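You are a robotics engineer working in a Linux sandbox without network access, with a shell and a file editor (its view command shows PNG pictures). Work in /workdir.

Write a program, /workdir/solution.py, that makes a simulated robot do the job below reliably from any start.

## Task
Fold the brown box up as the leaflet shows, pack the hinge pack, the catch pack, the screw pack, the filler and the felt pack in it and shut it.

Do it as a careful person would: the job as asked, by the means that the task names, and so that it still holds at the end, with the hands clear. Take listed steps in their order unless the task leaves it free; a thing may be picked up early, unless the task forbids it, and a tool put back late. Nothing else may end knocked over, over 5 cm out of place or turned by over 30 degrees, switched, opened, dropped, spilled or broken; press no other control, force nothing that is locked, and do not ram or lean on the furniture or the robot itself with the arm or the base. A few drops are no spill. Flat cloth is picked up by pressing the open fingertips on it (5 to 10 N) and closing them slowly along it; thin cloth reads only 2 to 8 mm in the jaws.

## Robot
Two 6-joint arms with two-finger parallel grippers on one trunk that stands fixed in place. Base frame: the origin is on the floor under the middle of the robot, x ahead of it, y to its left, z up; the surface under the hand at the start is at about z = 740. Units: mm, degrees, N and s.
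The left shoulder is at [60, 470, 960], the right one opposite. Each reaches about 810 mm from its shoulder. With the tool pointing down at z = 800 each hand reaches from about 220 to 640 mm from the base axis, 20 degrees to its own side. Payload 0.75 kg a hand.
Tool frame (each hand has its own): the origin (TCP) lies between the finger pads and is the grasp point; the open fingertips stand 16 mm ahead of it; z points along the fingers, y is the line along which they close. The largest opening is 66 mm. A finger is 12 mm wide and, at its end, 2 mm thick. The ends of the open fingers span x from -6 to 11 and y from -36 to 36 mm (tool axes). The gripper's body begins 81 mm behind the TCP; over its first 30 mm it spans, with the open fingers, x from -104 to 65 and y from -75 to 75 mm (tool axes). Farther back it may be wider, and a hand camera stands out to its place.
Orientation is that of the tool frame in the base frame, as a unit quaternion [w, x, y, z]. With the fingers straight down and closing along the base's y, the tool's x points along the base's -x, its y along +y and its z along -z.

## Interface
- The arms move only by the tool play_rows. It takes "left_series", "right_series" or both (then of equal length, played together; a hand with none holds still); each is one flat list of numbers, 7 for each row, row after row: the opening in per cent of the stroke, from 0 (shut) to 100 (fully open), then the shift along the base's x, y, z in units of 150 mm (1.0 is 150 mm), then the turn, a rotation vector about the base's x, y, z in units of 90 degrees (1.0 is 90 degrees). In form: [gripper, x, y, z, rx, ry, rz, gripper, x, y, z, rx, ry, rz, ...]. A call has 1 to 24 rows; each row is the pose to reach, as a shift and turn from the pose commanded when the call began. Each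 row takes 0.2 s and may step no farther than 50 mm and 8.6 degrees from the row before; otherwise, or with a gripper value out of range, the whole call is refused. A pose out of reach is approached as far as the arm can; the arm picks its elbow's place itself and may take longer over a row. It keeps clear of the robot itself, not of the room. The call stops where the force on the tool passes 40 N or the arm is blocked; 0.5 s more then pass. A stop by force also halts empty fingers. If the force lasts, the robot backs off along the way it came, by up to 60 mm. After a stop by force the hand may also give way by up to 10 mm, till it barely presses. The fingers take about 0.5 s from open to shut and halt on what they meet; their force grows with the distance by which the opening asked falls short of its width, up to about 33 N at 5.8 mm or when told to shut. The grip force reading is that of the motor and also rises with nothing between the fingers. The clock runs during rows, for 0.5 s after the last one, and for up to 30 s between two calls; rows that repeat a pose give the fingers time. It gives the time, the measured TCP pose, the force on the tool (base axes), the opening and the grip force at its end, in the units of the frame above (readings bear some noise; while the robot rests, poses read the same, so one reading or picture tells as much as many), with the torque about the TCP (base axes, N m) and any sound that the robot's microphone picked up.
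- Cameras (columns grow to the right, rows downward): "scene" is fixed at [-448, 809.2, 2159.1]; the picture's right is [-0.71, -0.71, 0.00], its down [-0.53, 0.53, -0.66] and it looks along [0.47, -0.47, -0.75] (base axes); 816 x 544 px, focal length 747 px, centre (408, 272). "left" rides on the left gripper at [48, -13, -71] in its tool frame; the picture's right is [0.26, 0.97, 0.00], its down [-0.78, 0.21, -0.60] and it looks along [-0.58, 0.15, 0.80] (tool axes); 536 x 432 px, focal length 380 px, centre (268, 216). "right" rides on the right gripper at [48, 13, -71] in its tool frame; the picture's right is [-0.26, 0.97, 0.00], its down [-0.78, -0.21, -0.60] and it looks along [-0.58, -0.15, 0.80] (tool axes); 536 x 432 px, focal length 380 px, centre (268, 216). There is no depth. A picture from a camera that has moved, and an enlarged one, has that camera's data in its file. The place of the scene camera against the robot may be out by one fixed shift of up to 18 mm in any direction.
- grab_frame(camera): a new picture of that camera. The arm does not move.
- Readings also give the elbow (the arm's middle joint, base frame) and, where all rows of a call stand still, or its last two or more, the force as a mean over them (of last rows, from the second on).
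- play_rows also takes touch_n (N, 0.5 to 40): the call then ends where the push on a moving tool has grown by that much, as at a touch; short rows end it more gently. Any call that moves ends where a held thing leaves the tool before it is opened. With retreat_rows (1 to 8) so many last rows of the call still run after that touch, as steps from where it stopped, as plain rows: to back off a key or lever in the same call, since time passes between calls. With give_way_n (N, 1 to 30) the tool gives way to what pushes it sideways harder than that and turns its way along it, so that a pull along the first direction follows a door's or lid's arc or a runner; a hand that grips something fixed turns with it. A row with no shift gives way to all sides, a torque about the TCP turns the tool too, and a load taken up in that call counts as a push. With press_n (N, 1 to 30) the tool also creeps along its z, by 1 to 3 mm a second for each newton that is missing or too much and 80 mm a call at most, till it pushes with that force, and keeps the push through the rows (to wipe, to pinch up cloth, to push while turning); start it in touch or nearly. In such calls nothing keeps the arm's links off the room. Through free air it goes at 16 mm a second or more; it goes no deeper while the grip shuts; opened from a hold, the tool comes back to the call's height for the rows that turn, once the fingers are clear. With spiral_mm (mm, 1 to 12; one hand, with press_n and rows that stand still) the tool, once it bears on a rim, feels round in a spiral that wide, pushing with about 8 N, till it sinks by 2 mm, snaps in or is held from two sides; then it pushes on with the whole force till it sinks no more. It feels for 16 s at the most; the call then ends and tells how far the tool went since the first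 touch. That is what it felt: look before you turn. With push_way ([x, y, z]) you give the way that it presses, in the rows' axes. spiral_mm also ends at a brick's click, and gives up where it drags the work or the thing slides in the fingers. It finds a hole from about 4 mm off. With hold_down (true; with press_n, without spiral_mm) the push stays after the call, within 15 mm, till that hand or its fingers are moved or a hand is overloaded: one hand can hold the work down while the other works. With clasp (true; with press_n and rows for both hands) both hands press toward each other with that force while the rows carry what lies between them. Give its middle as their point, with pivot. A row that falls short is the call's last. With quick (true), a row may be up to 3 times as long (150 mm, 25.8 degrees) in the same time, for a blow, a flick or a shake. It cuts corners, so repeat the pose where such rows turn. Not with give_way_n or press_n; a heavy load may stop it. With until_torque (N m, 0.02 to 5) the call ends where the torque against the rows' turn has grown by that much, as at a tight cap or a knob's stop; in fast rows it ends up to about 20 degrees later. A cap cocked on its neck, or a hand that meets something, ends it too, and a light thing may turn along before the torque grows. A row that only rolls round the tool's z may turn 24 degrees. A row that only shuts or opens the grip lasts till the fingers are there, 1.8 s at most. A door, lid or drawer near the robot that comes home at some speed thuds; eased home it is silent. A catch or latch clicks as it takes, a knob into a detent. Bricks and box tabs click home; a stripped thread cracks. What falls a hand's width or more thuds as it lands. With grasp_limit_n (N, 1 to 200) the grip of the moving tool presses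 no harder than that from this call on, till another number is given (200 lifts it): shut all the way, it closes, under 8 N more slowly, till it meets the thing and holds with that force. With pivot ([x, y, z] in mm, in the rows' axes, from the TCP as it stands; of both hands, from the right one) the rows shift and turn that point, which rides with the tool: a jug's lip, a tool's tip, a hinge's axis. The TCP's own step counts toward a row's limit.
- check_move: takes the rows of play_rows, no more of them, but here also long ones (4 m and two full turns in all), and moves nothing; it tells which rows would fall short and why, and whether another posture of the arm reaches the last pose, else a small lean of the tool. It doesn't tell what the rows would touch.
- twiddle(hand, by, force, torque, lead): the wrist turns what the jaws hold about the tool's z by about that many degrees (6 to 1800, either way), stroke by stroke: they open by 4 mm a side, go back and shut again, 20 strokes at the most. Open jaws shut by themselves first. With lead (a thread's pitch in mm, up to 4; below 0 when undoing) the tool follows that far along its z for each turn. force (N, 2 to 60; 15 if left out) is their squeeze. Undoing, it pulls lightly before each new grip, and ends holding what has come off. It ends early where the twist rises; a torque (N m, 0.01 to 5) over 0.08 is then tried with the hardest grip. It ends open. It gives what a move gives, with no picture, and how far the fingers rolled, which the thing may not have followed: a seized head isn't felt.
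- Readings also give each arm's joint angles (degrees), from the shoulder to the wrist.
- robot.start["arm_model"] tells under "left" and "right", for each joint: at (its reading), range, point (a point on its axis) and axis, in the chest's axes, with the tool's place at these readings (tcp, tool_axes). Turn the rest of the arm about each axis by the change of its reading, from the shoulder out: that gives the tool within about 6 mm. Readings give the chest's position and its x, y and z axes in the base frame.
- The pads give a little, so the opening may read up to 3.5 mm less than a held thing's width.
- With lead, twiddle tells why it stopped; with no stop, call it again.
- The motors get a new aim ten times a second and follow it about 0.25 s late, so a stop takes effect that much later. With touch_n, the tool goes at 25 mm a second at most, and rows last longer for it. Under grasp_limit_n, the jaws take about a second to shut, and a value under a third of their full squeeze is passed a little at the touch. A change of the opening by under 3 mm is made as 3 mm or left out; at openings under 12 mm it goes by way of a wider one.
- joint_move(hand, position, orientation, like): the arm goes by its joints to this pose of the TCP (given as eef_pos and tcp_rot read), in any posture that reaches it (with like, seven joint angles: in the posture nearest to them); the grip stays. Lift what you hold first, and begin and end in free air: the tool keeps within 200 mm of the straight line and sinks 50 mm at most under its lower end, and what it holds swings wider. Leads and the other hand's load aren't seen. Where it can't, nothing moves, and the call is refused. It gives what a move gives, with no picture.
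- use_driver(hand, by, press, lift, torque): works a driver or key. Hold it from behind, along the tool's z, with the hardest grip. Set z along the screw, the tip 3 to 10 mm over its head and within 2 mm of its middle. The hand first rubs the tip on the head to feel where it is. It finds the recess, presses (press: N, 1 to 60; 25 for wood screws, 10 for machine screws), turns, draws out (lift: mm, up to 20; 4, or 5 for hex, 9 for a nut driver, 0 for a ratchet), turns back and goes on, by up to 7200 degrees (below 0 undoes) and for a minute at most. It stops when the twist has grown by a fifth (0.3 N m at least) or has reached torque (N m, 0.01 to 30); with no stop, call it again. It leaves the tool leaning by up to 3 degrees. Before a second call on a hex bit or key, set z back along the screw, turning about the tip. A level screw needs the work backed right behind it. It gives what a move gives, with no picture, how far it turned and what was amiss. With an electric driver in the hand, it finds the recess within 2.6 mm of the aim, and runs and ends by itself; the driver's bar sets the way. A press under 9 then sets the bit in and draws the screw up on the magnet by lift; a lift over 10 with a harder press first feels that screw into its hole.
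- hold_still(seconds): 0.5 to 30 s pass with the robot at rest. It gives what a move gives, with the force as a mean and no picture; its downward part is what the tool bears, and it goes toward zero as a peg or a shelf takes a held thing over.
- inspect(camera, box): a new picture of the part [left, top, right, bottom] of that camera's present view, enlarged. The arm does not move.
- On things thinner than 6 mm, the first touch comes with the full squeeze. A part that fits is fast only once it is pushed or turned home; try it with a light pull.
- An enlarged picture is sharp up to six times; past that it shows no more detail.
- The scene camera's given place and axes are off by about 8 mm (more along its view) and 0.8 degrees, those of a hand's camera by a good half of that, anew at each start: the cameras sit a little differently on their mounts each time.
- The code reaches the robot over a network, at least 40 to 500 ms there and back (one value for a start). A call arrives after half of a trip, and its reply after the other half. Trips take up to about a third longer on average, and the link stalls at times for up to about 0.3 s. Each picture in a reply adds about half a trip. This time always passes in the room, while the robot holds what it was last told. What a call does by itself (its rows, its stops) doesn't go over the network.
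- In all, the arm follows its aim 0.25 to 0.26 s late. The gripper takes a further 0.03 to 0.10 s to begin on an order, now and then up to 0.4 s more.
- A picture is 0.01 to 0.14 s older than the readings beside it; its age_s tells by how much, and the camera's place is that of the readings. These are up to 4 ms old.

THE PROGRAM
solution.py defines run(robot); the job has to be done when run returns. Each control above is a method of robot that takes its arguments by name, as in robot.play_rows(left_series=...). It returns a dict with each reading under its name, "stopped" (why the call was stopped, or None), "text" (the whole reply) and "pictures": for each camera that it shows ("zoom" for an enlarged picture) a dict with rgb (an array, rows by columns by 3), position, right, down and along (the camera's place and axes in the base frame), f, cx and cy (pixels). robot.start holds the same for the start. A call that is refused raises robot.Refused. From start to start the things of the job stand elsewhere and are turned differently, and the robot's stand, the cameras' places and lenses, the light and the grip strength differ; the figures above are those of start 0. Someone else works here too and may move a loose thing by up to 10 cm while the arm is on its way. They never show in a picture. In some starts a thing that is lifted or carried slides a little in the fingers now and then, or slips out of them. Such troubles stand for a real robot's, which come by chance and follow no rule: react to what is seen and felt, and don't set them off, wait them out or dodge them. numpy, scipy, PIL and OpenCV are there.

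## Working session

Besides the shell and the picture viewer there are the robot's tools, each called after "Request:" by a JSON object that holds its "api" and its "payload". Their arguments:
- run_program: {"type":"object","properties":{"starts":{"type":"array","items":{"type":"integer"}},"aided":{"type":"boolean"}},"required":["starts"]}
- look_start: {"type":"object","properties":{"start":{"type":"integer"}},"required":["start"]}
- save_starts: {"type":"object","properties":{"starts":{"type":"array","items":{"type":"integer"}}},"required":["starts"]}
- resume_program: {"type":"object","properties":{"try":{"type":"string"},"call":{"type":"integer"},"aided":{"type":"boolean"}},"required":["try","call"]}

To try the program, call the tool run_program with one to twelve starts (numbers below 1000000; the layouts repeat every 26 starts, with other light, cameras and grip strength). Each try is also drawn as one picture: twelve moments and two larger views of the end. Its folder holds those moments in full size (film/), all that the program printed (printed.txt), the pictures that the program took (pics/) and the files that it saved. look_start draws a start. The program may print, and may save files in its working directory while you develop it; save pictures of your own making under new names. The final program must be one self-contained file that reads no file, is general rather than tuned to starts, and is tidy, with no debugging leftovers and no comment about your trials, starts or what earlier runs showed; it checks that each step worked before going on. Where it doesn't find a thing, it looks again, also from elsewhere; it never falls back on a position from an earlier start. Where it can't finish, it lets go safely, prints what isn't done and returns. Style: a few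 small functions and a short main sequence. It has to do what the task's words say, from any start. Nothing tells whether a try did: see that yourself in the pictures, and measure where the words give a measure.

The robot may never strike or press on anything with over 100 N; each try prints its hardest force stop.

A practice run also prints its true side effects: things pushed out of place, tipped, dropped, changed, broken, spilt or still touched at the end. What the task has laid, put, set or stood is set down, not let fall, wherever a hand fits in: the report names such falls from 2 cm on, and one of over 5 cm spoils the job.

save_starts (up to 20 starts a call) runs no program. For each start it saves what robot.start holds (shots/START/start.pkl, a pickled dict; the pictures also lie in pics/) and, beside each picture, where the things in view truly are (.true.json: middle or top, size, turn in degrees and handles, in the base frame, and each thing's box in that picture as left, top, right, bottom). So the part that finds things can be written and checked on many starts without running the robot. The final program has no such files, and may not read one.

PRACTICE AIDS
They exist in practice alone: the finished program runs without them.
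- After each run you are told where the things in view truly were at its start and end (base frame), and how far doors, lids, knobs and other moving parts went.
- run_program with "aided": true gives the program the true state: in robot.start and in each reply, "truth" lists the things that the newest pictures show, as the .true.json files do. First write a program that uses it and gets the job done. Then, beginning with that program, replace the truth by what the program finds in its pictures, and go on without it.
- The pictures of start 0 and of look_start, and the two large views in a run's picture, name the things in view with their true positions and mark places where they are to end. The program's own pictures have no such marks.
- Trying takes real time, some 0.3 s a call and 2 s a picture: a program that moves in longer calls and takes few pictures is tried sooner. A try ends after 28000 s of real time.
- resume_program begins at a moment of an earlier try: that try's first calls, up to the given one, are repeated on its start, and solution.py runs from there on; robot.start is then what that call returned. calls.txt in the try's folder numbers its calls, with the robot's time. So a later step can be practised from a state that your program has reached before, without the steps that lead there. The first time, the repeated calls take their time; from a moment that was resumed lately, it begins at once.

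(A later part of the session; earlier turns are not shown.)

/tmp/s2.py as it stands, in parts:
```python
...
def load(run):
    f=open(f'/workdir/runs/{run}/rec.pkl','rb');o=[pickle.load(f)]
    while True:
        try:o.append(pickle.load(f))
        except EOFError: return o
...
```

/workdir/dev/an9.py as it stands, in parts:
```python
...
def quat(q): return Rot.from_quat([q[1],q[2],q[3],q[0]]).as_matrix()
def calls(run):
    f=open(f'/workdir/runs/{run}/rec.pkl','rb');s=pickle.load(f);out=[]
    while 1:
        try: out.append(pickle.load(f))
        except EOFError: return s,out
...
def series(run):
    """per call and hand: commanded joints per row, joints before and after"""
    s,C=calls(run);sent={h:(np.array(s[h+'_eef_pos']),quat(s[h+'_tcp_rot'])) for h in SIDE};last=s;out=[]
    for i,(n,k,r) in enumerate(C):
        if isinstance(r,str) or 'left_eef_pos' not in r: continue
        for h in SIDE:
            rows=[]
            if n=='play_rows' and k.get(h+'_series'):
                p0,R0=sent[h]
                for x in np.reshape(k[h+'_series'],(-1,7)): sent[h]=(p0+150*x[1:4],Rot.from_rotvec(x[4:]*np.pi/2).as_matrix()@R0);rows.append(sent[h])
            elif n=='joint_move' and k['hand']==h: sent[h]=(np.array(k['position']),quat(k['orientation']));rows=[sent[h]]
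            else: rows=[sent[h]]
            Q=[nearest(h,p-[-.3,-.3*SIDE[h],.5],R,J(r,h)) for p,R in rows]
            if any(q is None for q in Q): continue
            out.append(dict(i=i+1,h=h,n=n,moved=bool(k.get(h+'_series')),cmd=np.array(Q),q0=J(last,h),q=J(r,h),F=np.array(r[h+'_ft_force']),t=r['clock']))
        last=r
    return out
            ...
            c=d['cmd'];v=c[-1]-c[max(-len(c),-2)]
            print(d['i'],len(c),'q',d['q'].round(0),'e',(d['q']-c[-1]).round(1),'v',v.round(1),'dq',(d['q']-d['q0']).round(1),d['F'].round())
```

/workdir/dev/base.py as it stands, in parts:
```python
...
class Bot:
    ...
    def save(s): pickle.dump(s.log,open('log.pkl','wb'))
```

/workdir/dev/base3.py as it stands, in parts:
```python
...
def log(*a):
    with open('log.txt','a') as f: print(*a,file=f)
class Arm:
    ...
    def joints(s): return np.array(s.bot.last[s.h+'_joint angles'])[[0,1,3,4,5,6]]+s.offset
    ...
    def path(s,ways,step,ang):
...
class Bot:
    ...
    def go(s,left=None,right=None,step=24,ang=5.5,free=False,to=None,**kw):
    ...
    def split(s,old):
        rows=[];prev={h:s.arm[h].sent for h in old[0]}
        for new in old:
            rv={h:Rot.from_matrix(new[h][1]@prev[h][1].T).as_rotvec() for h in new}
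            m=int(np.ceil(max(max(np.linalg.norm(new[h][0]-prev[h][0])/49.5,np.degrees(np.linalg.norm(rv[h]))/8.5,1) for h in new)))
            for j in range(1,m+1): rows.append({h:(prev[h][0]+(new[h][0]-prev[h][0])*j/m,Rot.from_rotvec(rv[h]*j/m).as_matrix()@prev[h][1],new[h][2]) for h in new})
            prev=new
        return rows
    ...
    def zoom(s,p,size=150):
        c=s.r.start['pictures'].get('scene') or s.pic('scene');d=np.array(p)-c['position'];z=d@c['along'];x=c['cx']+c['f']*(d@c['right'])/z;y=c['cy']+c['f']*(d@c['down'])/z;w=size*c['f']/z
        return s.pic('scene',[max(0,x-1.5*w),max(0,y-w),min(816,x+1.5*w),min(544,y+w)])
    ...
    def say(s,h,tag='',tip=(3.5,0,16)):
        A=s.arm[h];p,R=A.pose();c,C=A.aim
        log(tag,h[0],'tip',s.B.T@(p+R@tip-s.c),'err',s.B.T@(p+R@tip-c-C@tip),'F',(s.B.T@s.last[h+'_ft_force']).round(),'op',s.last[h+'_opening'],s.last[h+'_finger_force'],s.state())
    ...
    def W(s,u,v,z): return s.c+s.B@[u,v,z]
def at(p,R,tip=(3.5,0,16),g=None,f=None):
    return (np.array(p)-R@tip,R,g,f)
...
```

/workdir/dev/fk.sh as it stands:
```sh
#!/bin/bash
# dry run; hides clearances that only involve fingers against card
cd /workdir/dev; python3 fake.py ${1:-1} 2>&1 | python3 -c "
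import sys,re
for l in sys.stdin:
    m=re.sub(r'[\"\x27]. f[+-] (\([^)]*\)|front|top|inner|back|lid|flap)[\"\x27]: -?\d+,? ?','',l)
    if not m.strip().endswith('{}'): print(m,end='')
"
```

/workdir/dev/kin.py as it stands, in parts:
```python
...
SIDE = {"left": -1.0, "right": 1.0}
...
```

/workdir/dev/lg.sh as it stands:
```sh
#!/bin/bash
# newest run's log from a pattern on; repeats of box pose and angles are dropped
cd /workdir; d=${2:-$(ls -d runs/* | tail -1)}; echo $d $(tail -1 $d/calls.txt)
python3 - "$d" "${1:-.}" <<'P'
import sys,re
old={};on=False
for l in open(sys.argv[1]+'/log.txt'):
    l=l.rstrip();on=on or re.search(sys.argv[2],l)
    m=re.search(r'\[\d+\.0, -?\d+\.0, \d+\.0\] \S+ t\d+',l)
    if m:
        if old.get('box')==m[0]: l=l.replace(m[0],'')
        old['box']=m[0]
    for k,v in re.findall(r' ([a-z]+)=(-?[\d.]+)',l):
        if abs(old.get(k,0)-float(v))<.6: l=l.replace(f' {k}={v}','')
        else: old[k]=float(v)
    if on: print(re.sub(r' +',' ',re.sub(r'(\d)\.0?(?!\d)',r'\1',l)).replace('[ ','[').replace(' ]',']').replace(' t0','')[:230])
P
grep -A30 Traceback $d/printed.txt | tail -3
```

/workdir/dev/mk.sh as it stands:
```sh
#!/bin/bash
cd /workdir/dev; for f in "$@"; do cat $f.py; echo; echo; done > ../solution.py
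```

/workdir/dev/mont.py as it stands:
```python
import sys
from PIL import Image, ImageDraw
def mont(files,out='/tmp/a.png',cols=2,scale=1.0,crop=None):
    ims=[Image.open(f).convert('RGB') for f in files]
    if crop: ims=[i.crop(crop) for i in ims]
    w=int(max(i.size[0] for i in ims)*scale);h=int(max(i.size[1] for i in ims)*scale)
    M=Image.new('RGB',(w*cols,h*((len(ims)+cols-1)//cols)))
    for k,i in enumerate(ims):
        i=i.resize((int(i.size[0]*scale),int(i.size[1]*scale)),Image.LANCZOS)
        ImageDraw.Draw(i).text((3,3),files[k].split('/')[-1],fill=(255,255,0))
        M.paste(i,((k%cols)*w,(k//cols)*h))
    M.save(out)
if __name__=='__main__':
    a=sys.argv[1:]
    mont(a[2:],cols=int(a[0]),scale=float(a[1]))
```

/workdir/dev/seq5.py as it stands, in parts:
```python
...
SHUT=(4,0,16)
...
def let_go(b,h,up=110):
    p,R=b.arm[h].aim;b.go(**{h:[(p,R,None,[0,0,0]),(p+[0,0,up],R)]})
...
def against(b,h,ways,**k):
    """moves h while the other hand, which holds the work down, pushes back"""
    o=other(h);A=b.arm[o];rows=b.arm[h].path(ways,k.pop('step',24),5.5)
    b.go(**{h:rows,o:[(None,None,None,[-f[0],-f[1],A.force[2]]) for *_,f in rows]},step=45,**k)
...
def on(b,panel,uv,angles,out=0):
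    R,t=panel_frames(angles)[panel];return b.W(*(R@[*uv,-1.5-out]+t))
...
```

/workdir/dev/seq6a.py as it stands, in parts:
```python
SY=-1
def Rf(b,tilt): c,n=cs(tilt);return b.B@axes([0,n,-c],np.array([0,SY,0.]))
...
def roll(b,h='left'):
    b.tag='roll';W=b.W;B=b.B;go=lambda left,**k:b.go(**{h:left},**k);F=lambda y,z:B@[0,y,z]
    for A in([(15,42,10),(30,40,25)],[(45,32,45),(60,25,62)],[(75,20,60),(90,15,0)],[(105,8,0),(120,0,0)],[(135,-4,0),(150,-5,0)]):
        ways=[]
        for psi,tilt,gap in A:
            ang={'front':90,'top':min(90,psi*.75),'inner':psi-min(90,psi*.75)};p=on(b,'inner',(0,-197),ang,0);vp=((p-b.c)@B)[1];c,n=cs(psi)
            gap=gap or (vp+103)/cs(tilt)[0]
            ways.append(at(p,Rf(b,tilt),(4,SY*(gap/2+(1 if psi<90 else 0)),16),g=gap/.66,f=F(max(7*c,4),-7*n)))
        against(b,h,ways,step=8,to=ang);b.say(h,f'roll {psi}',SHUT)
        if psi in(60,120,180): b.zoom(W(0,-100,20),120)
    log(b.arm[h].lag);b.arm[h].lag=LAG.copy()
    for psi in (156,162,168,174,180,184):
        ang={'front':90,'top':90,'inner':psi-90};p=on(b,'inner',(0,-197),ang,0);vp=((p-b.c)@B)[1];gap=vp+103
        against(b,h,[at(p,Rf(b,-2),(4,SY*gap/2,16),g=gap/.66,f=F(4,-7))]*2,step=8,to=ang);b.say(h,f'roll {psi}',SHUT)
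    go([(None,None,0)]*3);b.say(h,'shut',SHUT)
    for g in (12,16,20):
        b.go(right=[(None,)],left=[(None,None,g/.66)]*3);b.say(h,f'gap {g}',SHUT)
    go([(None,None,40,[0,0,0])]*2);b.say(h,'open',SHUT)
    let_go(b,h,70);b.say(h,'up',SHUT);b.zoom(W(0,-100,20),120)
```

```bash
cd /workdir/dev; python3 - <<'P'
s=open('an9.py').read()
s=s.replace("        last=r\n","        if r.get('stopped'):\n            for h in SIDE: sent[h]=(np.array(r[h+'_eef_pos']),quat(r[h+'_tcp_rot']))\n        last=r\n")
s=s.replace("for x in np.reshape(k[h+'_series'],(-1,7)):","for x in np.reshape(k[h+'_series'],(-1,7))[:int(r['stopped'].split()[3]) if r['stopped'] else 99]:")
s=s.replace("t=r['clock']))","t=r['clock'],stop=bool(r.get('stopped'))))")
s=s.replace("d['F'].round())","d['F'].round(),'STOP'*d['stop'])")
open('an9.py','w').write(s)
P
python3 an9.py 030_start1 left 149 180; python3 -c "
from an9 import *
s,C=calls('030_start1');print(C[158][2]['text']);print(C[159][2]['text'])"
```

```text
149 9 q [ 15.  38. 109.  72.  46. -42.] e [-0.2  0.1  0.7 -0.4  0.2  0.2] v [ 1.   0.2 -0.4  0.5 -0.4  0.5] dq [ -2.9   5.6   0.2   6.2   0.1 -10.1] [-2.  0.  2.] 
150 6 q [ 18.  31. 108.  67.  47. -32.] e [-1.1  2.2  0.8 -0.3 -0.5 -0.3] v [ 0.7 -1.1 -0.3 -0.9  0.3  2. ] dq [ 3.6 -6.7 -1.1 -4.4  0.7 10.6] [-2.  8.  1.] 
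151 6 q [ 25.  29. 103.  64.  47. -20.] e [-0.5  2.4  0.9 -0.1 -0.1 -0.2] v [ 1.1 -0.1 -1.  -0.5 -0.2  1.9] dq [ 6.7 -2.4 -4.3 -3.5 -0.2 11.7] [ 0.  2. -3.] 
152 4 q [ 29.  30. 100.  63.  46. -16.] e [-0.4 -0.   1.1  0.2 -0.  -0.5] v [ 0.8  0.4 -0.8 -0.2 -0.3  1. ] dq [ 3.7  0.9 -3.2 -0.7 -1.   4.5] [-3.  4.  1.] 
153 4 q [ 31.  32.  98.  61.  44. -12.] e [-0.4 -0.2  0.6  0.4  0.3 -0.4] v [ 0.5  0.6 -0.6 -1.4 -0.5  1.5] dq [ 2.2  2.2 -2.5 -2.1 -1.5  3.2] [-2.  4.  6.] 
154 4 q [36. 34. 91. 36. 46. 12.] e [-0.2 -0.2  0.3  0.8  0.  -0.5] v [ 1.1  0.8 -1.7 -5.7  1.   5.5] dq [  4.9   2.4  -7.  -25.    1.2  24.7] [-3.  0.  6.] 
156 4 q [40. 39. 82. 20. 52. 29.] e [-0.4 -0.5  0.7  0.2 -0.1 -0.2] v [ 1.3  1.5 -2.7 -3.4  2.1  3.8] dq [  4.6   4.5  -8.7 -15.6   6.1  16.3] [-5.  5.  8.] 
157 4 q [45. 46. 70.  5. 65. 42.] e [-0.6 -0.7  0.9  0.1 -0.3 -0.4] v [ 1.2  2.1 -3.6 -3.4  4.   2.8] dq [  4.4   6.9 -12.2 -15.2  13.3  13.2] [-4.  8.  9.] 
159 2 q [46. 49. 66.  1. 69. 44.] e [-0.6  0.   0.4 -0.3  0.4 -0.3] v [ 0.   0.5  0.3 -0.8  0.   0.3] dq [ 1.   3.5 -3.6 -4.3  4.3  2.7] [1. 0. 4.] STOP
160 1 q [46. 49. 66.  1. 69. 45.] e [-0.5  0.   0.5 -0.2  0.4 -0.2] v [0. 0. 0. 0. 0. 0.] dq [0.1 0.  0.1 0.1 0.  0.1] [-1.  3. -1.] 
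161 2 q [45. 47. 70.  4. 65. 42.] e [-0.2  1.5 -0.2 -0.5  0.4  0.1] v [-0. -0. -0. -0. -0.  0.] dq [-1.1 -2.   3.8  2.5 -4.5 -2.2] [0. 1. 4.] STOP
162 1 q [45. 47. 70.  4. 65. 42.] e [-0.3  1.4 -0.2 -0.3  0.5 -0.1] v [0. 0. 0. 0. 0. 0.] dq [-0.1 -0.1  0.   0.2  0.1 -0.2] [ 0.  3. -6.] 
163 2 q [45. 47. 70.  4. 64. 42.] e [-0.2  1.2 -0.3 -0.4  0.6  0.2] v [0. 0. 0. 0. 0. 0.] dq [ 0.  -0.2  0.4 -0.2 -0.3  0.1] [0. 1. 4.] STOP
164 1 q [44. 47. 71.  4. 64. 42.] e [-0.3  1.   0.  -0.2  0.2  0.1] v [0. 0. 0. 0. 0. 0.] dq [-0.1 -0.2  0.3  0.2 -0.4 -0.1] [ 0.  1. -4.] 
165 2 q [44. 47. 71.  4. 64. 42.] e [-0.3  1.1 -0.4 -0.3  0.6  0.1] v [ 0.  0.  0. -0.  0.  0.] dq [-0.1  0.   0.1 -0.1  0.1 -0.1] [1. 0. 4.] STOP
166 1 q [44. 47. 71.  4. 64. 42.] e [-0.3  1.1 -0.4 -0.3  0.5  0.1] v [0. 0. 0. 0. 0. 0.] dq [ 0.   0.   0.   0.  -0.1  0. ] [ 3.  0. -2.] 
167 2 q [44. 46. 71.  4. 64. 42.] e [-0.1  1.  -0.3 -0.2  0.4  0. ] v [0. 0. 0. 0. 0. 0.] dq [ 0.  -0.3  0.5  0.  -0.5 -0.2] [ 4. -1.  3.] 
168 2 q [44. 46. 72.  4. 63. 42.] e [-0.2  0.9 -0.2 -0.   0.3 -0. ] v [0. 0. 0. 0. 0. 0.] dq [-0.2 -0.3  0.6  0.1 -0.4 -0.2] [-0. -2.  6.] STOP
169 1 q [44. 46. 72.  4. 63. 42.] e [-0.2  0.9 -0.2 -0.1  0.3 -0. ] v [0. 0. 0. 0. 0. 0.] dq [ 0.   0.   0.  -0.1  0.   0. ] [ 0. -1. -0.] 
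170 2 q [44. 46. 72.  4. 63. 42.] e [-0.1  1.1 -0.5 -0.2  0.5  0.1] v [0. 0. 0. 0. 0. 0.] dq [ 0.   0.   0.  -0.1  0.1  0. ] [ 3. -3. -1.] 
171 3 q [44. 46. 72.  4. 63. 42.] e [-0.1  1.  -0.3 -0.2  0.4  0.1] v [0. 0. 0. 0. 0. 0.] dq [ 0.  -0.1  0.2  0.  -0.1  0. ] [ 2. -2. -3.] 
172 3 q [44. 46. 72.  4. 63. 42.] e [-0.1  1.  -0.3  0.2  0.3 -0. ] v [0. 0. 0. 0. 0. 0.] dq [ 0.   0.   0.   0.4 -0.1 -0.1] [ 3. -3.  0.] 
173 3 q [44. 46. 72.  4. 63. 42.] e [ 0.   1.  -0.3  0.2  0.3 -0. ] v [0. 0. 0. 0. 0. 0.] dq [0.1 0.  0.  0.  0.  0. ] [ 2. -4. -1.] 
174 3 q [44. 46. 72.  4. 63. 42.] e [ 0.   1.  -0.3  0.2  0.3 -0. ] v [0. 0. 0. 0. 0. 0.] dq [0. 0. 0. 0. 0. 0.] [ 2. -4. -2.] 
175 4 q [44. 46. 72.  4. 63. 42.] e [ 0.3  1.4 -0.2  0.5  0.1 -0.1] v [0. 0. 0. 0. 0. 0.] dq [ 0.  -0.1  0.   0.   0.1 -0.1] [ 0. -3. -2.] 
176 4 q [44. 40. 68.  4. 73. 42.] e [-0.1  2.  -0.4  0.   0.3  0.2] v [ 0.  -1.9 -1.2  0.   3.1 -0.1] dq [-0.4 -5.8 -3.7 -0.1  9.7  0.1] [-0.  0. -2.] 
clock: 323.0
left_eef_pos: [421.4, 94.3, 782.8]
left_tcp_rot: [-0.034, 0.007, 0.999, 0.023]
left_ft_force: [0.9, 0.0, 3.6]
left_torque: [-0.03, -0.02, -0.03]
left_opening: 26.9
left_finger_force: 4.7
left_joint angles: [45.7, 49.3, 0.0, 66.1, 1.0, 69.2, 44.5]
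left_elbow: [245.9, 279.0, 1109.9]
right_eef_pos: [409.2, -46.0, 757.7]
right_tcp_rot: [0.209, -0.606, 0.74, 0.203]
right_ft_force: [-2.2, -4.3, 7.1]
right_torque: [-0.1, 0.01, 0.01]
right_opening: 0.0
right_finger_force: 26.0
right_joint angles: [43.0, 43.3, 0.0, 92.1, 52.0, 27.3, -79.3]
right_elbow: [242.0, -300.2, 1137.0]
left joints allow a turn about the tool's z of: [220.0, -130.0]
right joints allow a turn about the tool's z of: [250.0, -90.0]
chest position: [-0.2, -0.1, 960.2]
chest axes: [[1.0, 0.0, 0.0003], [0.0, 1.0, 0.0001], [-0.0003, -0.0001, 1.0]]
stopped in row 2 (left hand): the held thing left the tool; the commanded pose is now the measured one
clock: 327.0
left_eef_pos: [420.9, 94.2, 782.9]
left_tcp_rot: [-0.035, 0.006, 0.999, 0.022]
left_ft_force: [-1.2, 3.3, -0.7]
left_torque: [0.07, 0.04, -0.02]
left_opening: 26.7
left_finger_force: 3.7
left_joint angles: [45.8, 49.3, 0.0, 66.2, 1.1, 69.2, 44.6]
left_elbow: [245.9, 279.1, 1110.8]
right_eef_pos: [409.0, -46.8, 757.8]
right_tcp_rot: [0.208, -0.606, 0.741, 0.201]
right_ft_force: [1.6, 2.0, 13.4]
right_torque: [0.12, -0.01, 0.04]
right_opening: 0.0
right_finger_force: 25.8
right_joint angles: [43.0, 43.3, 0.0, 92.1, 51.4, 27.3, -78.6]
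right_elbow: [241.8, -300.1, 1137.9]
left joints allow a turn about the tool's z of: [220.0, -130.0]
right joints allow a turn about the tool's z of: [250.0, -90.0]
chest position: [-0.0, 0.1, 960.2]
chest axes: [[1.0, 0.0, 0.0001], [0.0, 1.0, -0.0001], [-0.0001, 0.0001, 1.0]]
```

```bash
cd /workdir/dev; python3 - <<'P'
s=open('seq6a.py').read()
i=s.index("    log(b.arm[h].lag)")
s=s[:i]+'''    A=b.arm[h];A.lag[:]=A.lag[int(0)]*0+(A.joints()-A.qc-A.offset)
    for psi,z in ((156,20),(162,14),(168,10),(174,6),(180,2),(184,-2)):
        ang={'front':90,'top':90,'inner':psi-90};p=on(b,'inner',(0,-197),ang,0);vp=((p-b.c)@B)[1];gap=vp+103;p[2]=740+z
        against(b,h,[at(p,Rf(b,-2),(4,SY*gap/2,16),g=gap/.66,f=F(0,0))]*2,step=8,to=ang);b.say(h,f'roll {psi}',SHUT)
    go([(None,None,0)]*3);b.say(h,'shut',SHUT)
    for g in (12,16,20):
        b.go(right=[(None,)],left=[(None,None,g/.66)]*3);b.say(h,f'gap {g}',SHUT)
    go([(None,None,40,[0,0,0])]*2);b.say(h,'open',SHUT)
    let_go(b,h,90);b.say(h,'up',SHUT);b.zoom(W(0,-100,20),120)
'''
open('seq6a.py','w').write(s)
P
./mk.sh kin box base3 rec seq5 seq6a seq6; ./fk.sh | tail -3| cut -c1-250
```

```text
141 roll {'hands': 5}
142 roll {'hands': 7}
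fake ok 324.0000000000003 155
```

Request:
{"api": "resume_program", "payload": {"try": "027_start1", "call": 160, "aided": true}}

```text
start 1: the program ran to its end; ended at 352 s after 17 calls; force stops 0; side effects: fit box is still touched; picture: runs/031_start1/film.png
truly, at the start (base frame, mm): brown box middle [407.0, 13.0, 741.0], turned 170.0 degrees; hinge pack middle [354.0, 287.0, 750.0], turned 129.0 degrees; brown box inside top [407.0, 12.0, 743.0], turned 170.0 degrees; catch pack middle [364.0, -473.0, 750.0], turned -135.0 degrees; screw pack middle [477.0, 304.0, 750.0], turned -156.0 degrees; filler middle [455.0, -459.0, 750.0], turned 169.0 degrees; felt pack middle [325.0, -393.0, 749.0], turned 177.0 degrees; brown box lid middle [361.0, -234.0, 741.0], turned to 0.0 degrees (shut 90.0, open 0.0); brown box right side middle [281.0, 37.0, 741.0], turned to 0.0 degrees (shut 90.0, open 0.0); brown box right lid wing middle [245.0, -216.0, 741.0], turned to 0.0 degrees (shut 90.0, open 0.0); brown box right front ear middle [304.0, 162.0, 741.0], turned to -0.0 degrees (shut 90.0, open 0.0); brown box back wall middle [384.0, -113.0, 741.0], turned to -0.0 degrees (shut 90.0, open 0.0); brown box lid flap middle [340.0, -350.0, 741.0], turned to 0.0 degrees (shut 90.0, open 0.0); brown box left lid wing middle [477.0, -259.0, 741.0], turned to 0.0 degrees (shut 90.0, open 0.0); brown box right back ear middle [258.0, -89.0, 741.0], turned to 0.0 degrees (shut 90.0, open 0.0); brown box front wall middle [430.0, 139.0, 741.0], turned to -0.0 degrees (shut 90.0, open 0.0)
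truly, at the end (base frame, mm): brown box middle [418.0, -3.0, 741.0], turned 176.0 degrees; hinge pack middle [354.0, 287.0, 750.0], turned 129.0 degrees; brown box inside top [417.0, -4.0, 743.0], turned 176.0 degrees; catch pack middle [364.0, -473.0, 750.0], turned -135.0 degrees; screw pack middle [477.0, 304.0, 750.0], turned -156.0 degrees; filler middle [455.0, -459.0, 750.0], turned 169.0 degrees; felt pack middle [328.0, -409.0, 749.0], turned 176.0 degrees; brown box inner wall middle [426.0, 106.0, 798.0], turned to 64.7 degrees (shut 90.0, open 0.0); brown box wall top middle [428.0, 131.0, 787.0], turned to 45.4 degrees (shut 90.0, open 0.0); brown box front wall middle [427.0, 115.0, 762.0], turned to 51.8 degrees (shut 90.0, open 0.0); brown box back wall middle [408.0, -131.0, 741.0], turned to 0.1 degrees (shut 90.0, open 0.0); brown box right front ear middle [352.0, 103.0, 769.0], turned to 86.0 degrees (shut 90.0, open 0.0); brown box left back ear middle [483.0, -107.0, 769.0], turned to 87.8 degrees (shut 90.0, open 0.0); brown box right back ear middle [337.0, -97.0, 769.0], turned to 85.4 degrees (shut 90.0, open 0.0); brown box left side middle [520.0, -11.0, 768.0], turned to 87.7 degrees (shut 90.0, open 0.0); brown box right side middle [316.0, 5.0, 768.0], turned to 88.3 degrees (shut 90.0, open 0.0)
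truly, parts that move: brown box lid turns from 90 (shut) to 0 (open) degrees: 0 at the start, -0.2 to 0 on the way, -0.1 at the end; brown box right side turns from 90 (shut) to 0 (open) degrees: 0 at the start, 0 to 88.8 on the way, 88.3 at the end; brown box right lid wing turns from 90 (shut) to 0 (open) degrees: 0 at the start, 0 to 0 on the way, 0 at the end; brown box right front ear turns from 90 (shut) to 0 (open) degrees: -0 at the start, -0 to 91.4 on the way, 86 at the end; brown box back wall turns from 90 (shut) to 0 (open) degrees: -0 at the start, -0 to 0.2 on the way, 0.1 at the end; brown box lid flap turns from 90 (shut) to 0 (open) degrees: 0 at the start, 0 to 0 on the way, 0 at the end; brown box left lid wing turns from 90 (shut) to 0 (open) degrees: 0 at the start, 0 to 0 on the way, 0 at the end; brown box right back ear turns from 90 (shut) to 0 (open) degrees: 0 at the start, 0 to 85.6 on the way, 85.4 at the end
```

```bash
cd /workdir; dev/lg.sh 'roll 150'; cd $(ls -d runs/* | tail -1)/pics; python3 /workdir/dev/mont.py 3 .6 $(ls *zoom.png | tail -1)
```

```text
runs/031_start1 177 351.5 s inspect
roll 150 l tip [0.4 -90.7 25.7] err [0.4 -1.3 0.1] F [1 -3 -1] op 26.7 3.7 [416, 0, 741] 176 iw=77.4 wt=76.4 fw=89.4 lfe=89.9 rfe=89.6 ls=88.4
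ODD 330.5 ['stopped in row 3 (left hand): the held thing left the tool; the commanded pose is now the measured one']
roll 156 l tip [-2 -90.7 21.2] err [-2 0.4 0.8] F [-1 -2 3] op 23.9 5.2 iw=80.2 wt=78.2 rfe=90.2 rs=88.6
ODD 333.2 ['stopped in row 2 (left hand): the held thing left the tool; the commanded pose is now the measured one']
roll 162 l tip [-3.6 -90.8 19.7] err [-3.6 1.9 5.3] F [2 -7 6] op 21 7.1 [416, -1, 741] 176 iw=84.4 fw=90.5 wt=78.9
roll 168 l tip [-3.9 -92 18.7] err [-3.9 2.6 8.4] F [-1 -4 11] op 18.1 7.6 iw=89.9 wt=77
roll 174 l tip [-5.1 -93.8 16.4] err [-5.1 2.6 10.2] F [-0 -5 13] op 14.3 9.5 [417, -2, 741] 176 iw=101.9 wt=70.5
ODD 339.4 ['stopped in row 2 (left hand): the held thing left the tool; the commanded pose is now the measured one']
ODD 340.5 ['stopped in row 1 (left hand): the held thing left the tool; the commanded pose is now the measured one']
roll 180 l tip [-6.7 -96 14.9] err [-6.7 2.2 12.7] F [3 -6 10] op 8.6 12.5 [418, -2, 741] 176 iw=110.3 wt=69.7 rfe=89.6
roll 184 l tip [-5.2 -95.3 13.1] err [-5.2 4.2 15] F [3 -6 16] op 8.4 20.4 [418, -3, 741] 176 iw=111.4 wt=68.6
shut l tip [-5.3 -95.3 13] err [-5.3 4.2 14.9] F [2 -6 16] op 8.4 20.5 
gap 12 l tip [-5.4 -93.9 11.7] err [-5.4 5.6 13.6] F [1 -2 4] op 12.4 2.3 [418, -3, 741] 175 fw=89.7 iw=107.2
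gap 16 l tip [-2.1 -91.5 8.1] err [-2.1 8 10] F [-1 2 1] op 25.8 0.6 fw=88.8 iw=98.7 wt=67.1
gap 20 l tip [-1.7 -91.6 7.9] err [-1.7 7.9 9.7] F [-1 1 2] op 20.2 0.9 iw=101.9
open l tip [-1.5 -90.7 7.9] err [-1.5 8.8 9.7] F [2 -1 1] op 26.5 0.5 iw=98.7 wt=66.4
up l tip [3.8 -94.3 73.5] err [3.8 5.2 -14.6] F [-0 1 -2] op 26.2 0 [418, -3, 741] 176 iw=64.7 wt=45.4 fw=51.9 rfe=86 ls=87.7
```

```bash
cd /workdir; for r in 002_start3 003_start4 004_start1 004_start4 005_start1; do echo $r $(ls runs/$r/pics/*.png | wc -l) $(ls runs/$r/pics/*.png | xargs -n1 basename | tr '\n' ' ' | cut -c1-700); done; cat dev/rect.py; cat dev/an2.py; cat dev/an3.py
```

```text
002_start3 9 000_left.png 000_right.png 000_scene.png 001_zoom.png 002_zoom.png 003_zoom.png 004_zoom.png 005_zoom.png 006_zoom.png
003_start4 8 000_left.png 000_right.png 000_scene.png 004_left.png 006_right.png 007_scene.png 010_left.png 011_right.png
004_start1 55 000_left.png 000_right.png 000_scene.png 005_left.png 008_left.png 012_left.png 015_left.png 019_left.png 022_left.png 026_left.png 029_left.png 033_left.png 037_left.png 041_left.png 044_left.png 048_left.png 051_left.png 055_left.png 058_left.png 062_left.png 066_left.png 069_left.png 073_left.png 076_left.png 080_left.png 083_left.png 087_left.png 091_left.png 095_left.png 100_right.png 103_right.png 107_right.png 110_right.png 114_right.png 117_right.png 121_right.png 125_right.png 128_right.png 132_right.png 135_right.png 139_right.png 142_right.png 146_right.png 149_right.png 153_right.png 156_right.png 160_right.png 163_right.png 166_right.png 170_right.png 173_right.png 177_right.png
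004_start4 55 000_left.png 000_right.png 000_scene.png 005_left.png 008_left.png 012_left.png 016_left.png 020_left.png 023_left.png 027_left.png 030_left.png 034_left.png 038_left.png 042_left.png 046_left.png 050_left.png 054_left.png 057_left.png 061_left.png 064_left.png 068_left.png 072_left.png 075_left.png 079_left.png 082_left.png 086_left.png 089_left.png 093_left.png 096_left.png 101_right.png 105_right.png 108_right.png 112_right.png 115_right.png 119_right.png 122_right.png 126_right.png 129_right.png 133_right.png 136_right.png 139_right.png 143_right.png 146_right.png 150_right.png 153_right.png 157_right.png 160_right.png 164_right.png 167_right.png 170_right.png 174_right.png 177_right.png
005_start1 3 000_left.png 000_right.png 000_scene.png
import json,numpy as np,cv2,sys
def rect(png,c,yaw,z=742.5,s=2.5,lim=(-170,170,-230,420)):
    cam=json.load(open(png[:-4]+'.json'));im=cv2.imread(png)
    u=np.arange(lim[0],lim[1],1/s);v=np.arange(lim[2],lim[3],1/s)
    V,U=np.meshgrid(v,u);y=np.radians(yaw)
    P=np.stack([c[0]+U*np.cos(y)-V*np.sin(y),c[1]+U*np.sin(y)+V*np.cos(y),np.full_like(U,z)],-1)-cam['position']
    d=P@cam['along'];x=cam['cx']+cam['f']*(P@cam['right'])/d-.5;yy=cam['cy']+cam['f']*(P@cam['down'])/d-.5
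    return cv2.remap(im,x.astype('f4'),yy.astype('f4'),cv2.INTER_CUBIC)
if __name__=='__main__':
    cv2.imwrite('/tmp/a.png',rect('runs/002_start3/pics/006_zoom.png',(443.4,4),-163,lim=(-190,190,-240,430),s=2.4))
from kin import *
exec(open('base.py').read())
import cv2
from scipy.optimize import least_squares
from scipy.ndimage import map_coordinates
np.set_printoptions(suppress=True,precision=1,linewidth=200)
# half outline, counter-clockwise (card on the left of travel)
def segs_from(V):
    S=[]
    for poly in V:
        for a,b in zip(poly[:-1],poly[1:]):
            S.append((a,b));S.append(((-b[0],b[1]),(-a[0],a[1])))
    return np.array(S,float)
V=[[(0,-213.5),(40,-213.5)],[(42,-216.5),(72,-216.5)],[(74,-213.5),(96.5,-213.5),(99.5,-156)],
   [(105,-159),(143.5,-159),(153.3,-140),(153.3,-101)],[(155,-100),(155,100)],[(153.3,101),(153.3,139),(143.5,158),(105,158)],
   [(142,211),(142,322),(98,339.5)],[(92,349),(80,392),(0,392)],
   [(38,-94.5),(74,-94.5)][::-1],[(74,-98.5),(38,-98.5)][::-1]]
V[-2]=[(38,-94.5),(74,-94.5)];V[-1]=[(74,-98.5),(38,-98.5)]
S=segs_from(V)
def samples(S,step=4):
    P=[];N=[];I=[]
    for i,(a,b) in enumerate(S):
        L=np.linalg.norm(b-a);t=(b-a)/L;n=max(2,int(L/step))
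        for f in np.linspace(2,L-2,n): P.append(a+t*f);N.append([t[1],-t[0]]);I.append((i,f/L))
    return np.array(P),np.array(N),np.array(I)
def proj(P,pos,Rc,cam):
    d=(P-pos)@Rc
    return np.stack([cam['cx']+cam['f']*d[:,0]/d[:,2]-.5,cam['cy']+cam['f']*d[:,1]/d[:,2]-.5],1),d[:,2]
def camR(cam):
    u,s,vt=np.linalg.svd(np.array([cam['right'],cam['down'],cam['along']]).T);return u@vt
def edges(F,ok,x,n,rad):
    t=np.arange(-rad-3,rad+3.01,.5)
    X=x[:,None]+n[:,None]*t[None,:,None]
    f=map_coordinates(F,[X[...,1],X[...,0]],order=1,mode='nearest');o=map_coordinates(ok,[X[...,1],X[...,0]],order=0,cval=0)
    cr=(f[:,:-1]>.5)&(f[:,1:]<=.5)&(o[:,1:]>0)&(o[:,:-1]>0)
    cost=np.where(cr,np.abs(t[:-1]),1e3);k=cost.argmin(1);i=np.arange(len(x))
    good=cost[i,k]<=rad
    off=t[k]+.5*(f[i,k]-.5)/np.maximum(f[i,k]-f[i,k+1],1e-6)
    return off,good
def feat(rgb):
    a=rgb.astype('f4');F=a[...,0]-.58*a[...,2]
    card=(a[...,0]>1.35*a[...,2])&(a[...,0]>90)&(a[...,0]>1.08*a[...,1])
    c=cv2.erode(card.astype('u1'),np.ones((5,5))).astype('f4')
    lev=cv2.GaussianBlur(F*c,(0,0),6)/np.maximum(cv2.GaussianBlur(c,(0,0),6),1e-4)
    lev=np.where(lev>30,lev,100)
    return F/lev
if __name__=='__main__':
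    out=[]
    for run in ['004_start4','004_start1']:
        L=pickle.load(open(f'../runs/{run}/log.pkl','rb'))
        pics=[(i,e) for i,e in enumerate(L) if e['kind']=='pic']
        T={t['name']:t for i,e in pics for t in e['truth']}
        c=np.array(T['brown box']['centre'][:2]);v=np.array(T['brown box lid flap']['centre'][:2])-T['brown box inner wall']['centre'][:2];yaw=np.degrees(np.arctan2(-v[0],v[1]))
        B=rz(yaw);print(c,yaw)
        mask={h:cv2.erode((np.max([e['pic']['rgb'].max(2) for i,e in pics if e['cam']==h],0)>115).astype('u1'),np.ones((9,9))) for h in HANDS}
        P2,N2,I=samples(S)
        P=np.c_[P2,np.zeros(len(P2))]@B.T+[*c,742.8];N=np.c_[N2,np.zeros(len(P2))]@B.T
        for i,e in pics:
            cam=e['pic'];h=e['cam'];F=feat(cam['rgb']);R0=camR(cam);p0=np.array(cam['position']);w=np.zeros(6)
            tcp=np.array(e['read'][h+'_eef_pos'])
            def pose(w):
                D=Rot.from_rotvec(np.radians(w[3:])).as_matrix();return tcp+w[:3]+D@(p0-tcp),D@R0
            for rad in [45,35,25,15,10,6,4,3,2]:
                x,d=proj(P,*pose(w),cam);n=proj(P+N,*pose(w),cam)[0]-x;n/=np.linalg.norm(n,axis=1)[:,None]
                tg=proj(P+np.cross([0,0,1],N),*pose(w),cam)[0]-x;tg/=np.linalg.norm(tg,axis=1)[:,None];n2=np.c_[tg[:,1],-tg[:,0]];n=n2*np.sign((n2*n).sum(1))[:,None]
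                off,g=edges(F,mask[h],x,n,rad);g&=d>20
                y=(x+n*off[:,None])[g]
                r=least_squares(lambda w:np.r_[((proj(P[g],*pose(w),cam)[0]-y)*n[g]).sum(1),w[:3]/15,w[3:]/5],w,loss='cauchy',f_scale=max(rad/5,.5));w=r.x
            res=r.fun[:-6];sd=np.sqrt(np.diag(np.linalg.inv(r.jac.T@r.jac)))*.5
            Rt=quat(e['read'][h+'_tcp_rot'])
            q=np.array(e['read'][h+'_joint angles'])[[0,1,3,4,5,6]]
            A=rz(SIDE[h]*q[0])
            print(run[-1],h[0],g.sum(),'%.2f'%np.median(abs(res)),'arm frame',A.T@w[:3],A.T@w[3:],'sd',sd[:3].max().round(1),q.round())
            out.append(dict(run=run,h=h,q=q,w=w,B=B,c=c,I=I[g],y=y,n=n[g],cam={k:v for k,v in cam.items() if k!='rgb'},read=e['read'],cmd=e['cmd'][h],pose=pose(w),res=res,qprev=np.array(L[i-3]['read'][h+'_joint angles'])[[0,1,3,4,5,6]]))
    pickle.dump(out,open('/tmp/fits.pkl','wb'))
from an2 import *
np.set_printoptions(suppress=True,precision=2,linewidth=200)
F=pickle.load(open('/tmp/fits.pkl','rb'))
F=[f for f in F if np.abs(f['w'][:3]).max()<13 and len(f['y'])>80]
def rv(x): return Rot.from_rotvec(np.radians(x)).as_matrix()
# outline residuals per segment (mm, outward)
import collections
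acc=collections.defaultdict(list)
for f in F:
    i=f['I'][:,0].astype(int);P2=S[i,0]+(S[i,1]-S[i,0])*f['I'][:,1:];f['P']=np.c_[P2,np.zeros(len(P2))]@f['B'].T+[*f['c'],742.8]
    x,d=proj(f['P'],*f['pose'],f['cam'])
    for a,r,dd in zip(i,f['res'],d): acc[a].append(-r*dd/380)
for a in sorted(acc): print(S[a].ravel(),len(acc[a]),np.median(acc[a]).round(2),end=' | ' if a%2==0 else '\n')
def grav(h,q):
    s=SIDE[h];up=rz(s*q[0])@ry(q[1]);fo=up@ry(q[2]);R=fo@rz(s*q[3])@ry(q[4])
    e=up@[60,0,300];w=e+300*fo[:,2];ms=[(e/2,.8),((e+w)/2,.8),(w+100*R[:,2],1.0)]
    ax=[None,up[:,1],up[:,1],s*fo[:,2],R[:,1],None];org=[None,0*e,e,w,w,None];t=np.zeros(6)
    for j in (1,2,3,4):
        for p,m in ms[min(j-1,2):]: t[j]+=np.cross(p-org[j],[0,0,-9.81*m])@ax[j]/1000
    return t
def model(f,x,use):
    h=f['h'];q=f['q'];p0=np.array(f['read'][h+'_eef_pos']);R0=quat(f['read'][h+'_tcp_rot'])
    cp=R0.T@(f['cam']['position']-p0);cR=R0.T@camR(f['cam'])
    dq=x[:6]*('j' in use)+x[21:27]*grav(h,q)*('g' in use)+x[27:33]*np.sign(q-f['qprev'])*('k' in use)
    pa,Ra=forward(h,q);pb,Rb=forward(h,q+dq)
    p=p0+pb-pa+x[6:9]*('t' in use);R=Rb@Ra.T@R0
    if 'b' in use: R=rv(x[9:12])@R
    if 'a' in use: A=rz(SIDE[h]*q[0]);R=A@rv(x[18:21])@A.T@R
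    return p+R@(cp+x[12:15]),R@rv(x[15:18])@cR
for run in ['004_start4','004_start1']:
  for h in HANDS:
    G=[f for f in F if f['run']==run and f['h']==h]
    for use in ['tb','ta','jt','jtb','jtbg','jtbgk']:
        def res(x): 
            return np.concatenate([((proj(f['P'][::4],*model(f,x,use),f['cam'])[0]-f['y'][::4])*f['n'][::4]).sum(1) for f in G]+[x*.3])
        r=least_squares(res,np.zeros(33),loss='soft_l1');x=r.x
        print(run[-1],h[0],len(G),use,'rms px %.2f'%np.sqrt(np.mean(r.fun[:-33]**2)),*[f'{n}{x[a:b]}' for n,a,b in [('j',0,6),('t',6,9),('b',9,12),('a',18,21),('c',12,18),('g',21,27),('k',27,33)] if n in use+'c'])
```

```bash
cd /workdir/dev; cat > /tmp/s3.py <<'P'
import sys;sys.path.insert(0,'/workdir/dev')
import pickle,numpy as np,cv2,glob
from kin import *
F=pickle.load(open('/tmp/fits.pkl','rb'))
out=[]
for run in ['004_start4','004_start1']:
    L=pickle.load(open(f'/workdir/runs/{run}/log.pkl','rb'));pics=[e for e in L if e['kind']=='pic']
    for e,f in zip(pics,[f for f in F if f['run']==run]):
        if np.abs(f['w'][:3]).max()>13 or len(f['y'])<80: continue
        pos,Rc=f['pose'];cam=e['pic']
        for s in(1,-1):
            P=f['B']@[56*s,-96,0]+[*f['c'],742.8];d=(P-pos)@Rc;x=cam['cx']+cam['f']*d[0]/d[2];y=cam['cy']+cam['f']*d[1]/d[2]
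            if 40<x<496 and 30<y<270: out.append((d[2],s,e,f,(pos-P)@f['B']))
out.sort(key=lambda a:a[0]);T=[]
for d,s,e,f,rel in out[:12]:
    pos,Rc=f['pose'];cam=e['pic'];k=8
    U,V=np.meshgrid(np.arange(30,82,1/k)*s,np.arange(-108,-84,1/k));P=np.stack([U,V,0*U],-1)@f['B'].T+[*f['c'],742.8];D=(P-pos)@Rc
    im=cv2.remap(cam['rgb'][...,::-1].copy(),(cam['cx']+cam['f']*D[...,0]/D[...,2]-.5).astype('f4'),(cam['cy']+cam['f']*D[...,1]/D[...,2]-.5).astype('f4'),cv2.INTER_CUBIC)
    for v in(-101.5,-98.5,-94.5,-92): im[int((v+108)*k),:30]=(0,0,255)
    cv2.putText(im,str(rel.round()),(5,15),0,.5,(0,255,255));T.append(im)
cv2.imwrite('/tmp/a.png',np.vstack([np.hstack(T[i:i+3]) for i in range(0,12,3)]))
P
python3 /tmp/s3.py; ls /workdir/runs/002_start3/pics/*.json /workdir/pics | head -30
```

```text
/workdir/runs/002_start3/pics/000_left.json
/workdir/runs/002_start3/pics/000_right.json
/workdir/runs/002_start3/pics/000_scene.json
/workdir/runs/002_start3/pics/001_zoom.json
/workdir/runs/002_start3/pics/002_zoom.json
/workdir/runs/002_start3/pics/003_zoom.json
/workdir/runs/002_start3/pics/004_zoom.json
/workdir/runs/002_start3/pics/005_zoom.json
/workdir/runs/002_start3/pics/006_zoom.json

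/workdir/pics:
```

View /tmp/a.png

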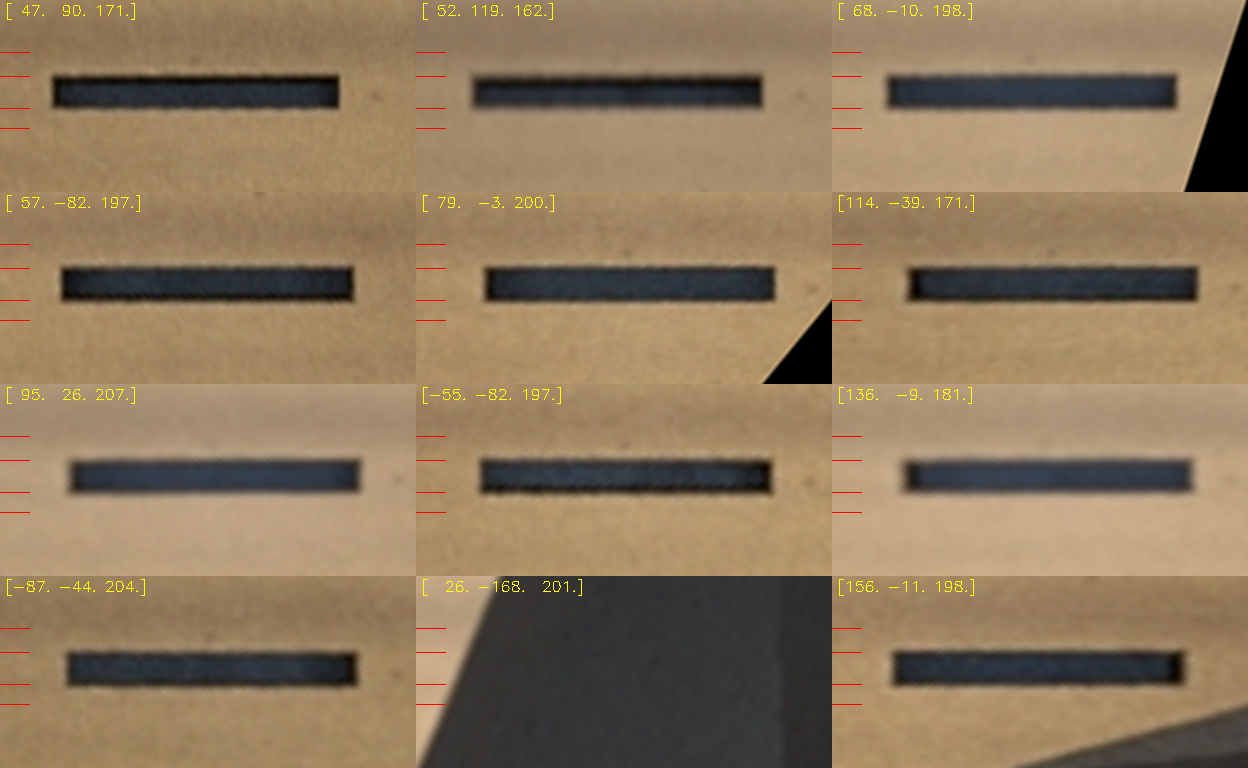

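```bash
cd /workdir/dev; cat > /tmp/s3.py <<'P'
import sys;sys.path.insert(0,'/workdir/dev')
import pickle,numpy as np,cv2,glob
from kin import *
F=pickle.load(open('/tmp/fits.pkl','rb'))
k=4;U,V=np.meshgrid(np.arange(-165,165,1/k),np.arange(-225,170,1/k));acc=[]
for run in ['004_start4','004_start1']:
    L=pickle.load(open(f'/workdir/runs/{run}/log.pkl','rb'));pics=[e for e in L if e['kind']=='pic']
    mask={h:cv2.erode((np.max([e['pic']['rgb'].max(2) for e in pics if e['cam']==h],0)>115).astype('u1'),np.ones((15,15))) for h in SIDE}
    for e,f in zip(pics,[f for f in F if f['run']==run]):
        if np.abs(f['w'][:3]).max()>13 or len(f['y'])<120: continue
        pos,Rc=f['pose'];cam=e['pic'];P=np.stack([U,V,0*U],-1)@f['B'].T+[*f['c'],743];D=(P-pos)@Rc
        x=(cam['cx']+cam['f']*D[...,0]/D[...,2]-.5).astype('f4');y=(cam['cy']+cam['f']*D[...,1]/D[...,2]-.5).astype('f4')
        im=cv2.remap(cam['rgb'][...,::-1].copy(),x,y,cv2.INTER_CUBIC).astype('f4');w=cv2.remap(mask[f['h']].astype('f4'),x,y,cv2.INTER_NEAREST)*(D[...,2]>30)*(200/np.linalg.norm(D,axis=2))**6
        acc.append((im*w[...,None],w))
im=sum(a for a,w in acc)/np.maximum(sum(w for a,w in acc),1e-9)[...,None];np.save('/tmp/ortho.npy',im)
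R=im[...,2];np.set_printoptions(suppress=True,precision=0,linewidth=250)
def prof(a,lo,hi,o): 
    p=a[int((lo-o)*k):int((hi-o)*k):k];print(lo,hi,p)
col=R[:,(165-30)*k:(165+30)*k].mean(1);prof(col,-112,-90,-225);prof(col,90,112,-225);prof(col,-168,-146,-225)
row=R[(225-60)*k:(225+60)*k].mean(0);prof(row,-112,-90,-165);prof(row,90,112,-165)
col=R[:,(165+110)*k:(165+148)*k].mean(1);prof(col,-112,-90,-225);prof(col,90,112,-225)
cv2.imwrite('/tmp/a.png',cv2.resize(np.clip(im[:150*k,165*k:]*1.3,0,255).astype('u1'),None,fx=1.5,fy=1.5))
P
python3 /tmp/s3.py
```

```text
bash:  4788 Killed                     python3 /tmp/s3.py
```

View /tmp/a.png

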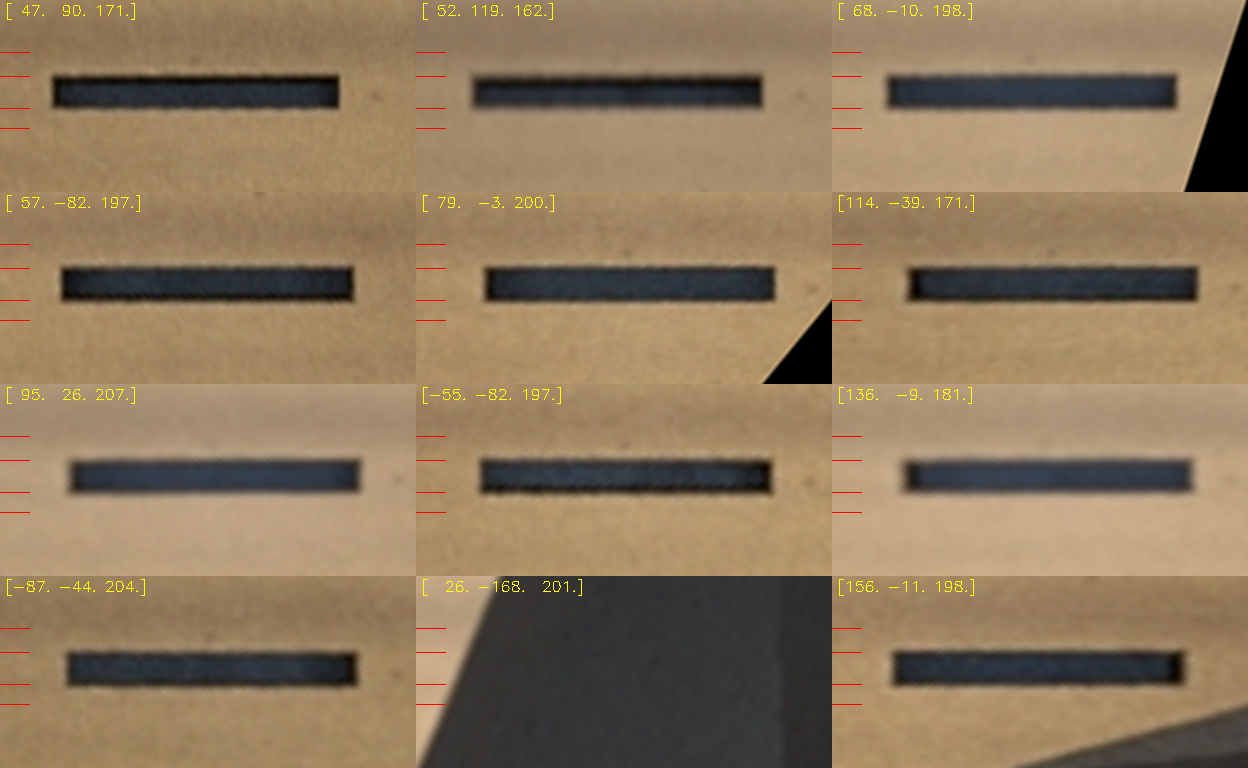

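```bash
cd /workdir/dev; free -m | head -2; nproc; sed -i 's/acc=\[\]/acc=[0,0]/; s/acc.append((im\*w\[...,None\],w))/acc=[acc[0]+im*w[...,None],acc[1]+w]/; s/^im=sum(a for a,w in acc)\/np.maximum(sum(w for a,w in acc),1e-9)/im=acc[0]\/np.maximum(acc[1],1e-9)/' /tmp/s3.py; python3 /tmp/s3.py
```

```text
               total        used        free      shared  buff/cache   available
Mem:            3984         249        3825          13          68        3735
2
-112 -90 [167. 168. 170. 171. 169. 164. 160. 156. 154. 152. 154. 157. 162. 167. 170. 171. 170. 169. 168. 169. 171. 172.]
90 112 [178. 179. 181. 183. 183. 181. 176. 171. 167. 165. 164. 162. 162. 168. 171. 173. 174. 175. 176. 177. 179. 180.]
-168 -146 [174. 170. 165. 161. 158. 156. 157. 160. 164. 165. 162. 158. 155. 155. 158. 160. 161. 163. 167. 169. 170. 171.]
-112 -90 [169. 169. 169. 170. 170. 169. 167. 164. 161. 158. 156. 155. 156. 159. 163. 166. 169. 171. 171. 170. 170. 170.]
90 112 [178. 178. 178. 178. 178. 178. 177. 175. 172. 169. 166. 164. 164. 167. 170. 174. 178. 182. 184. 184. 184. 184.]
-112 -90 [172. 173. 175. 178. 180. 180. 178. 175. 172. 170. 168. 166. 163. 162. 163. 165. 169. 174. 179. 181. 181. 179.]
90 112 [172. 173. 172. 168. 163. 159. 156. 155. 156. 159. 163. 165. 167. 168. 171. 172. 173. 175. 174. 173. 170. 170.]
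```

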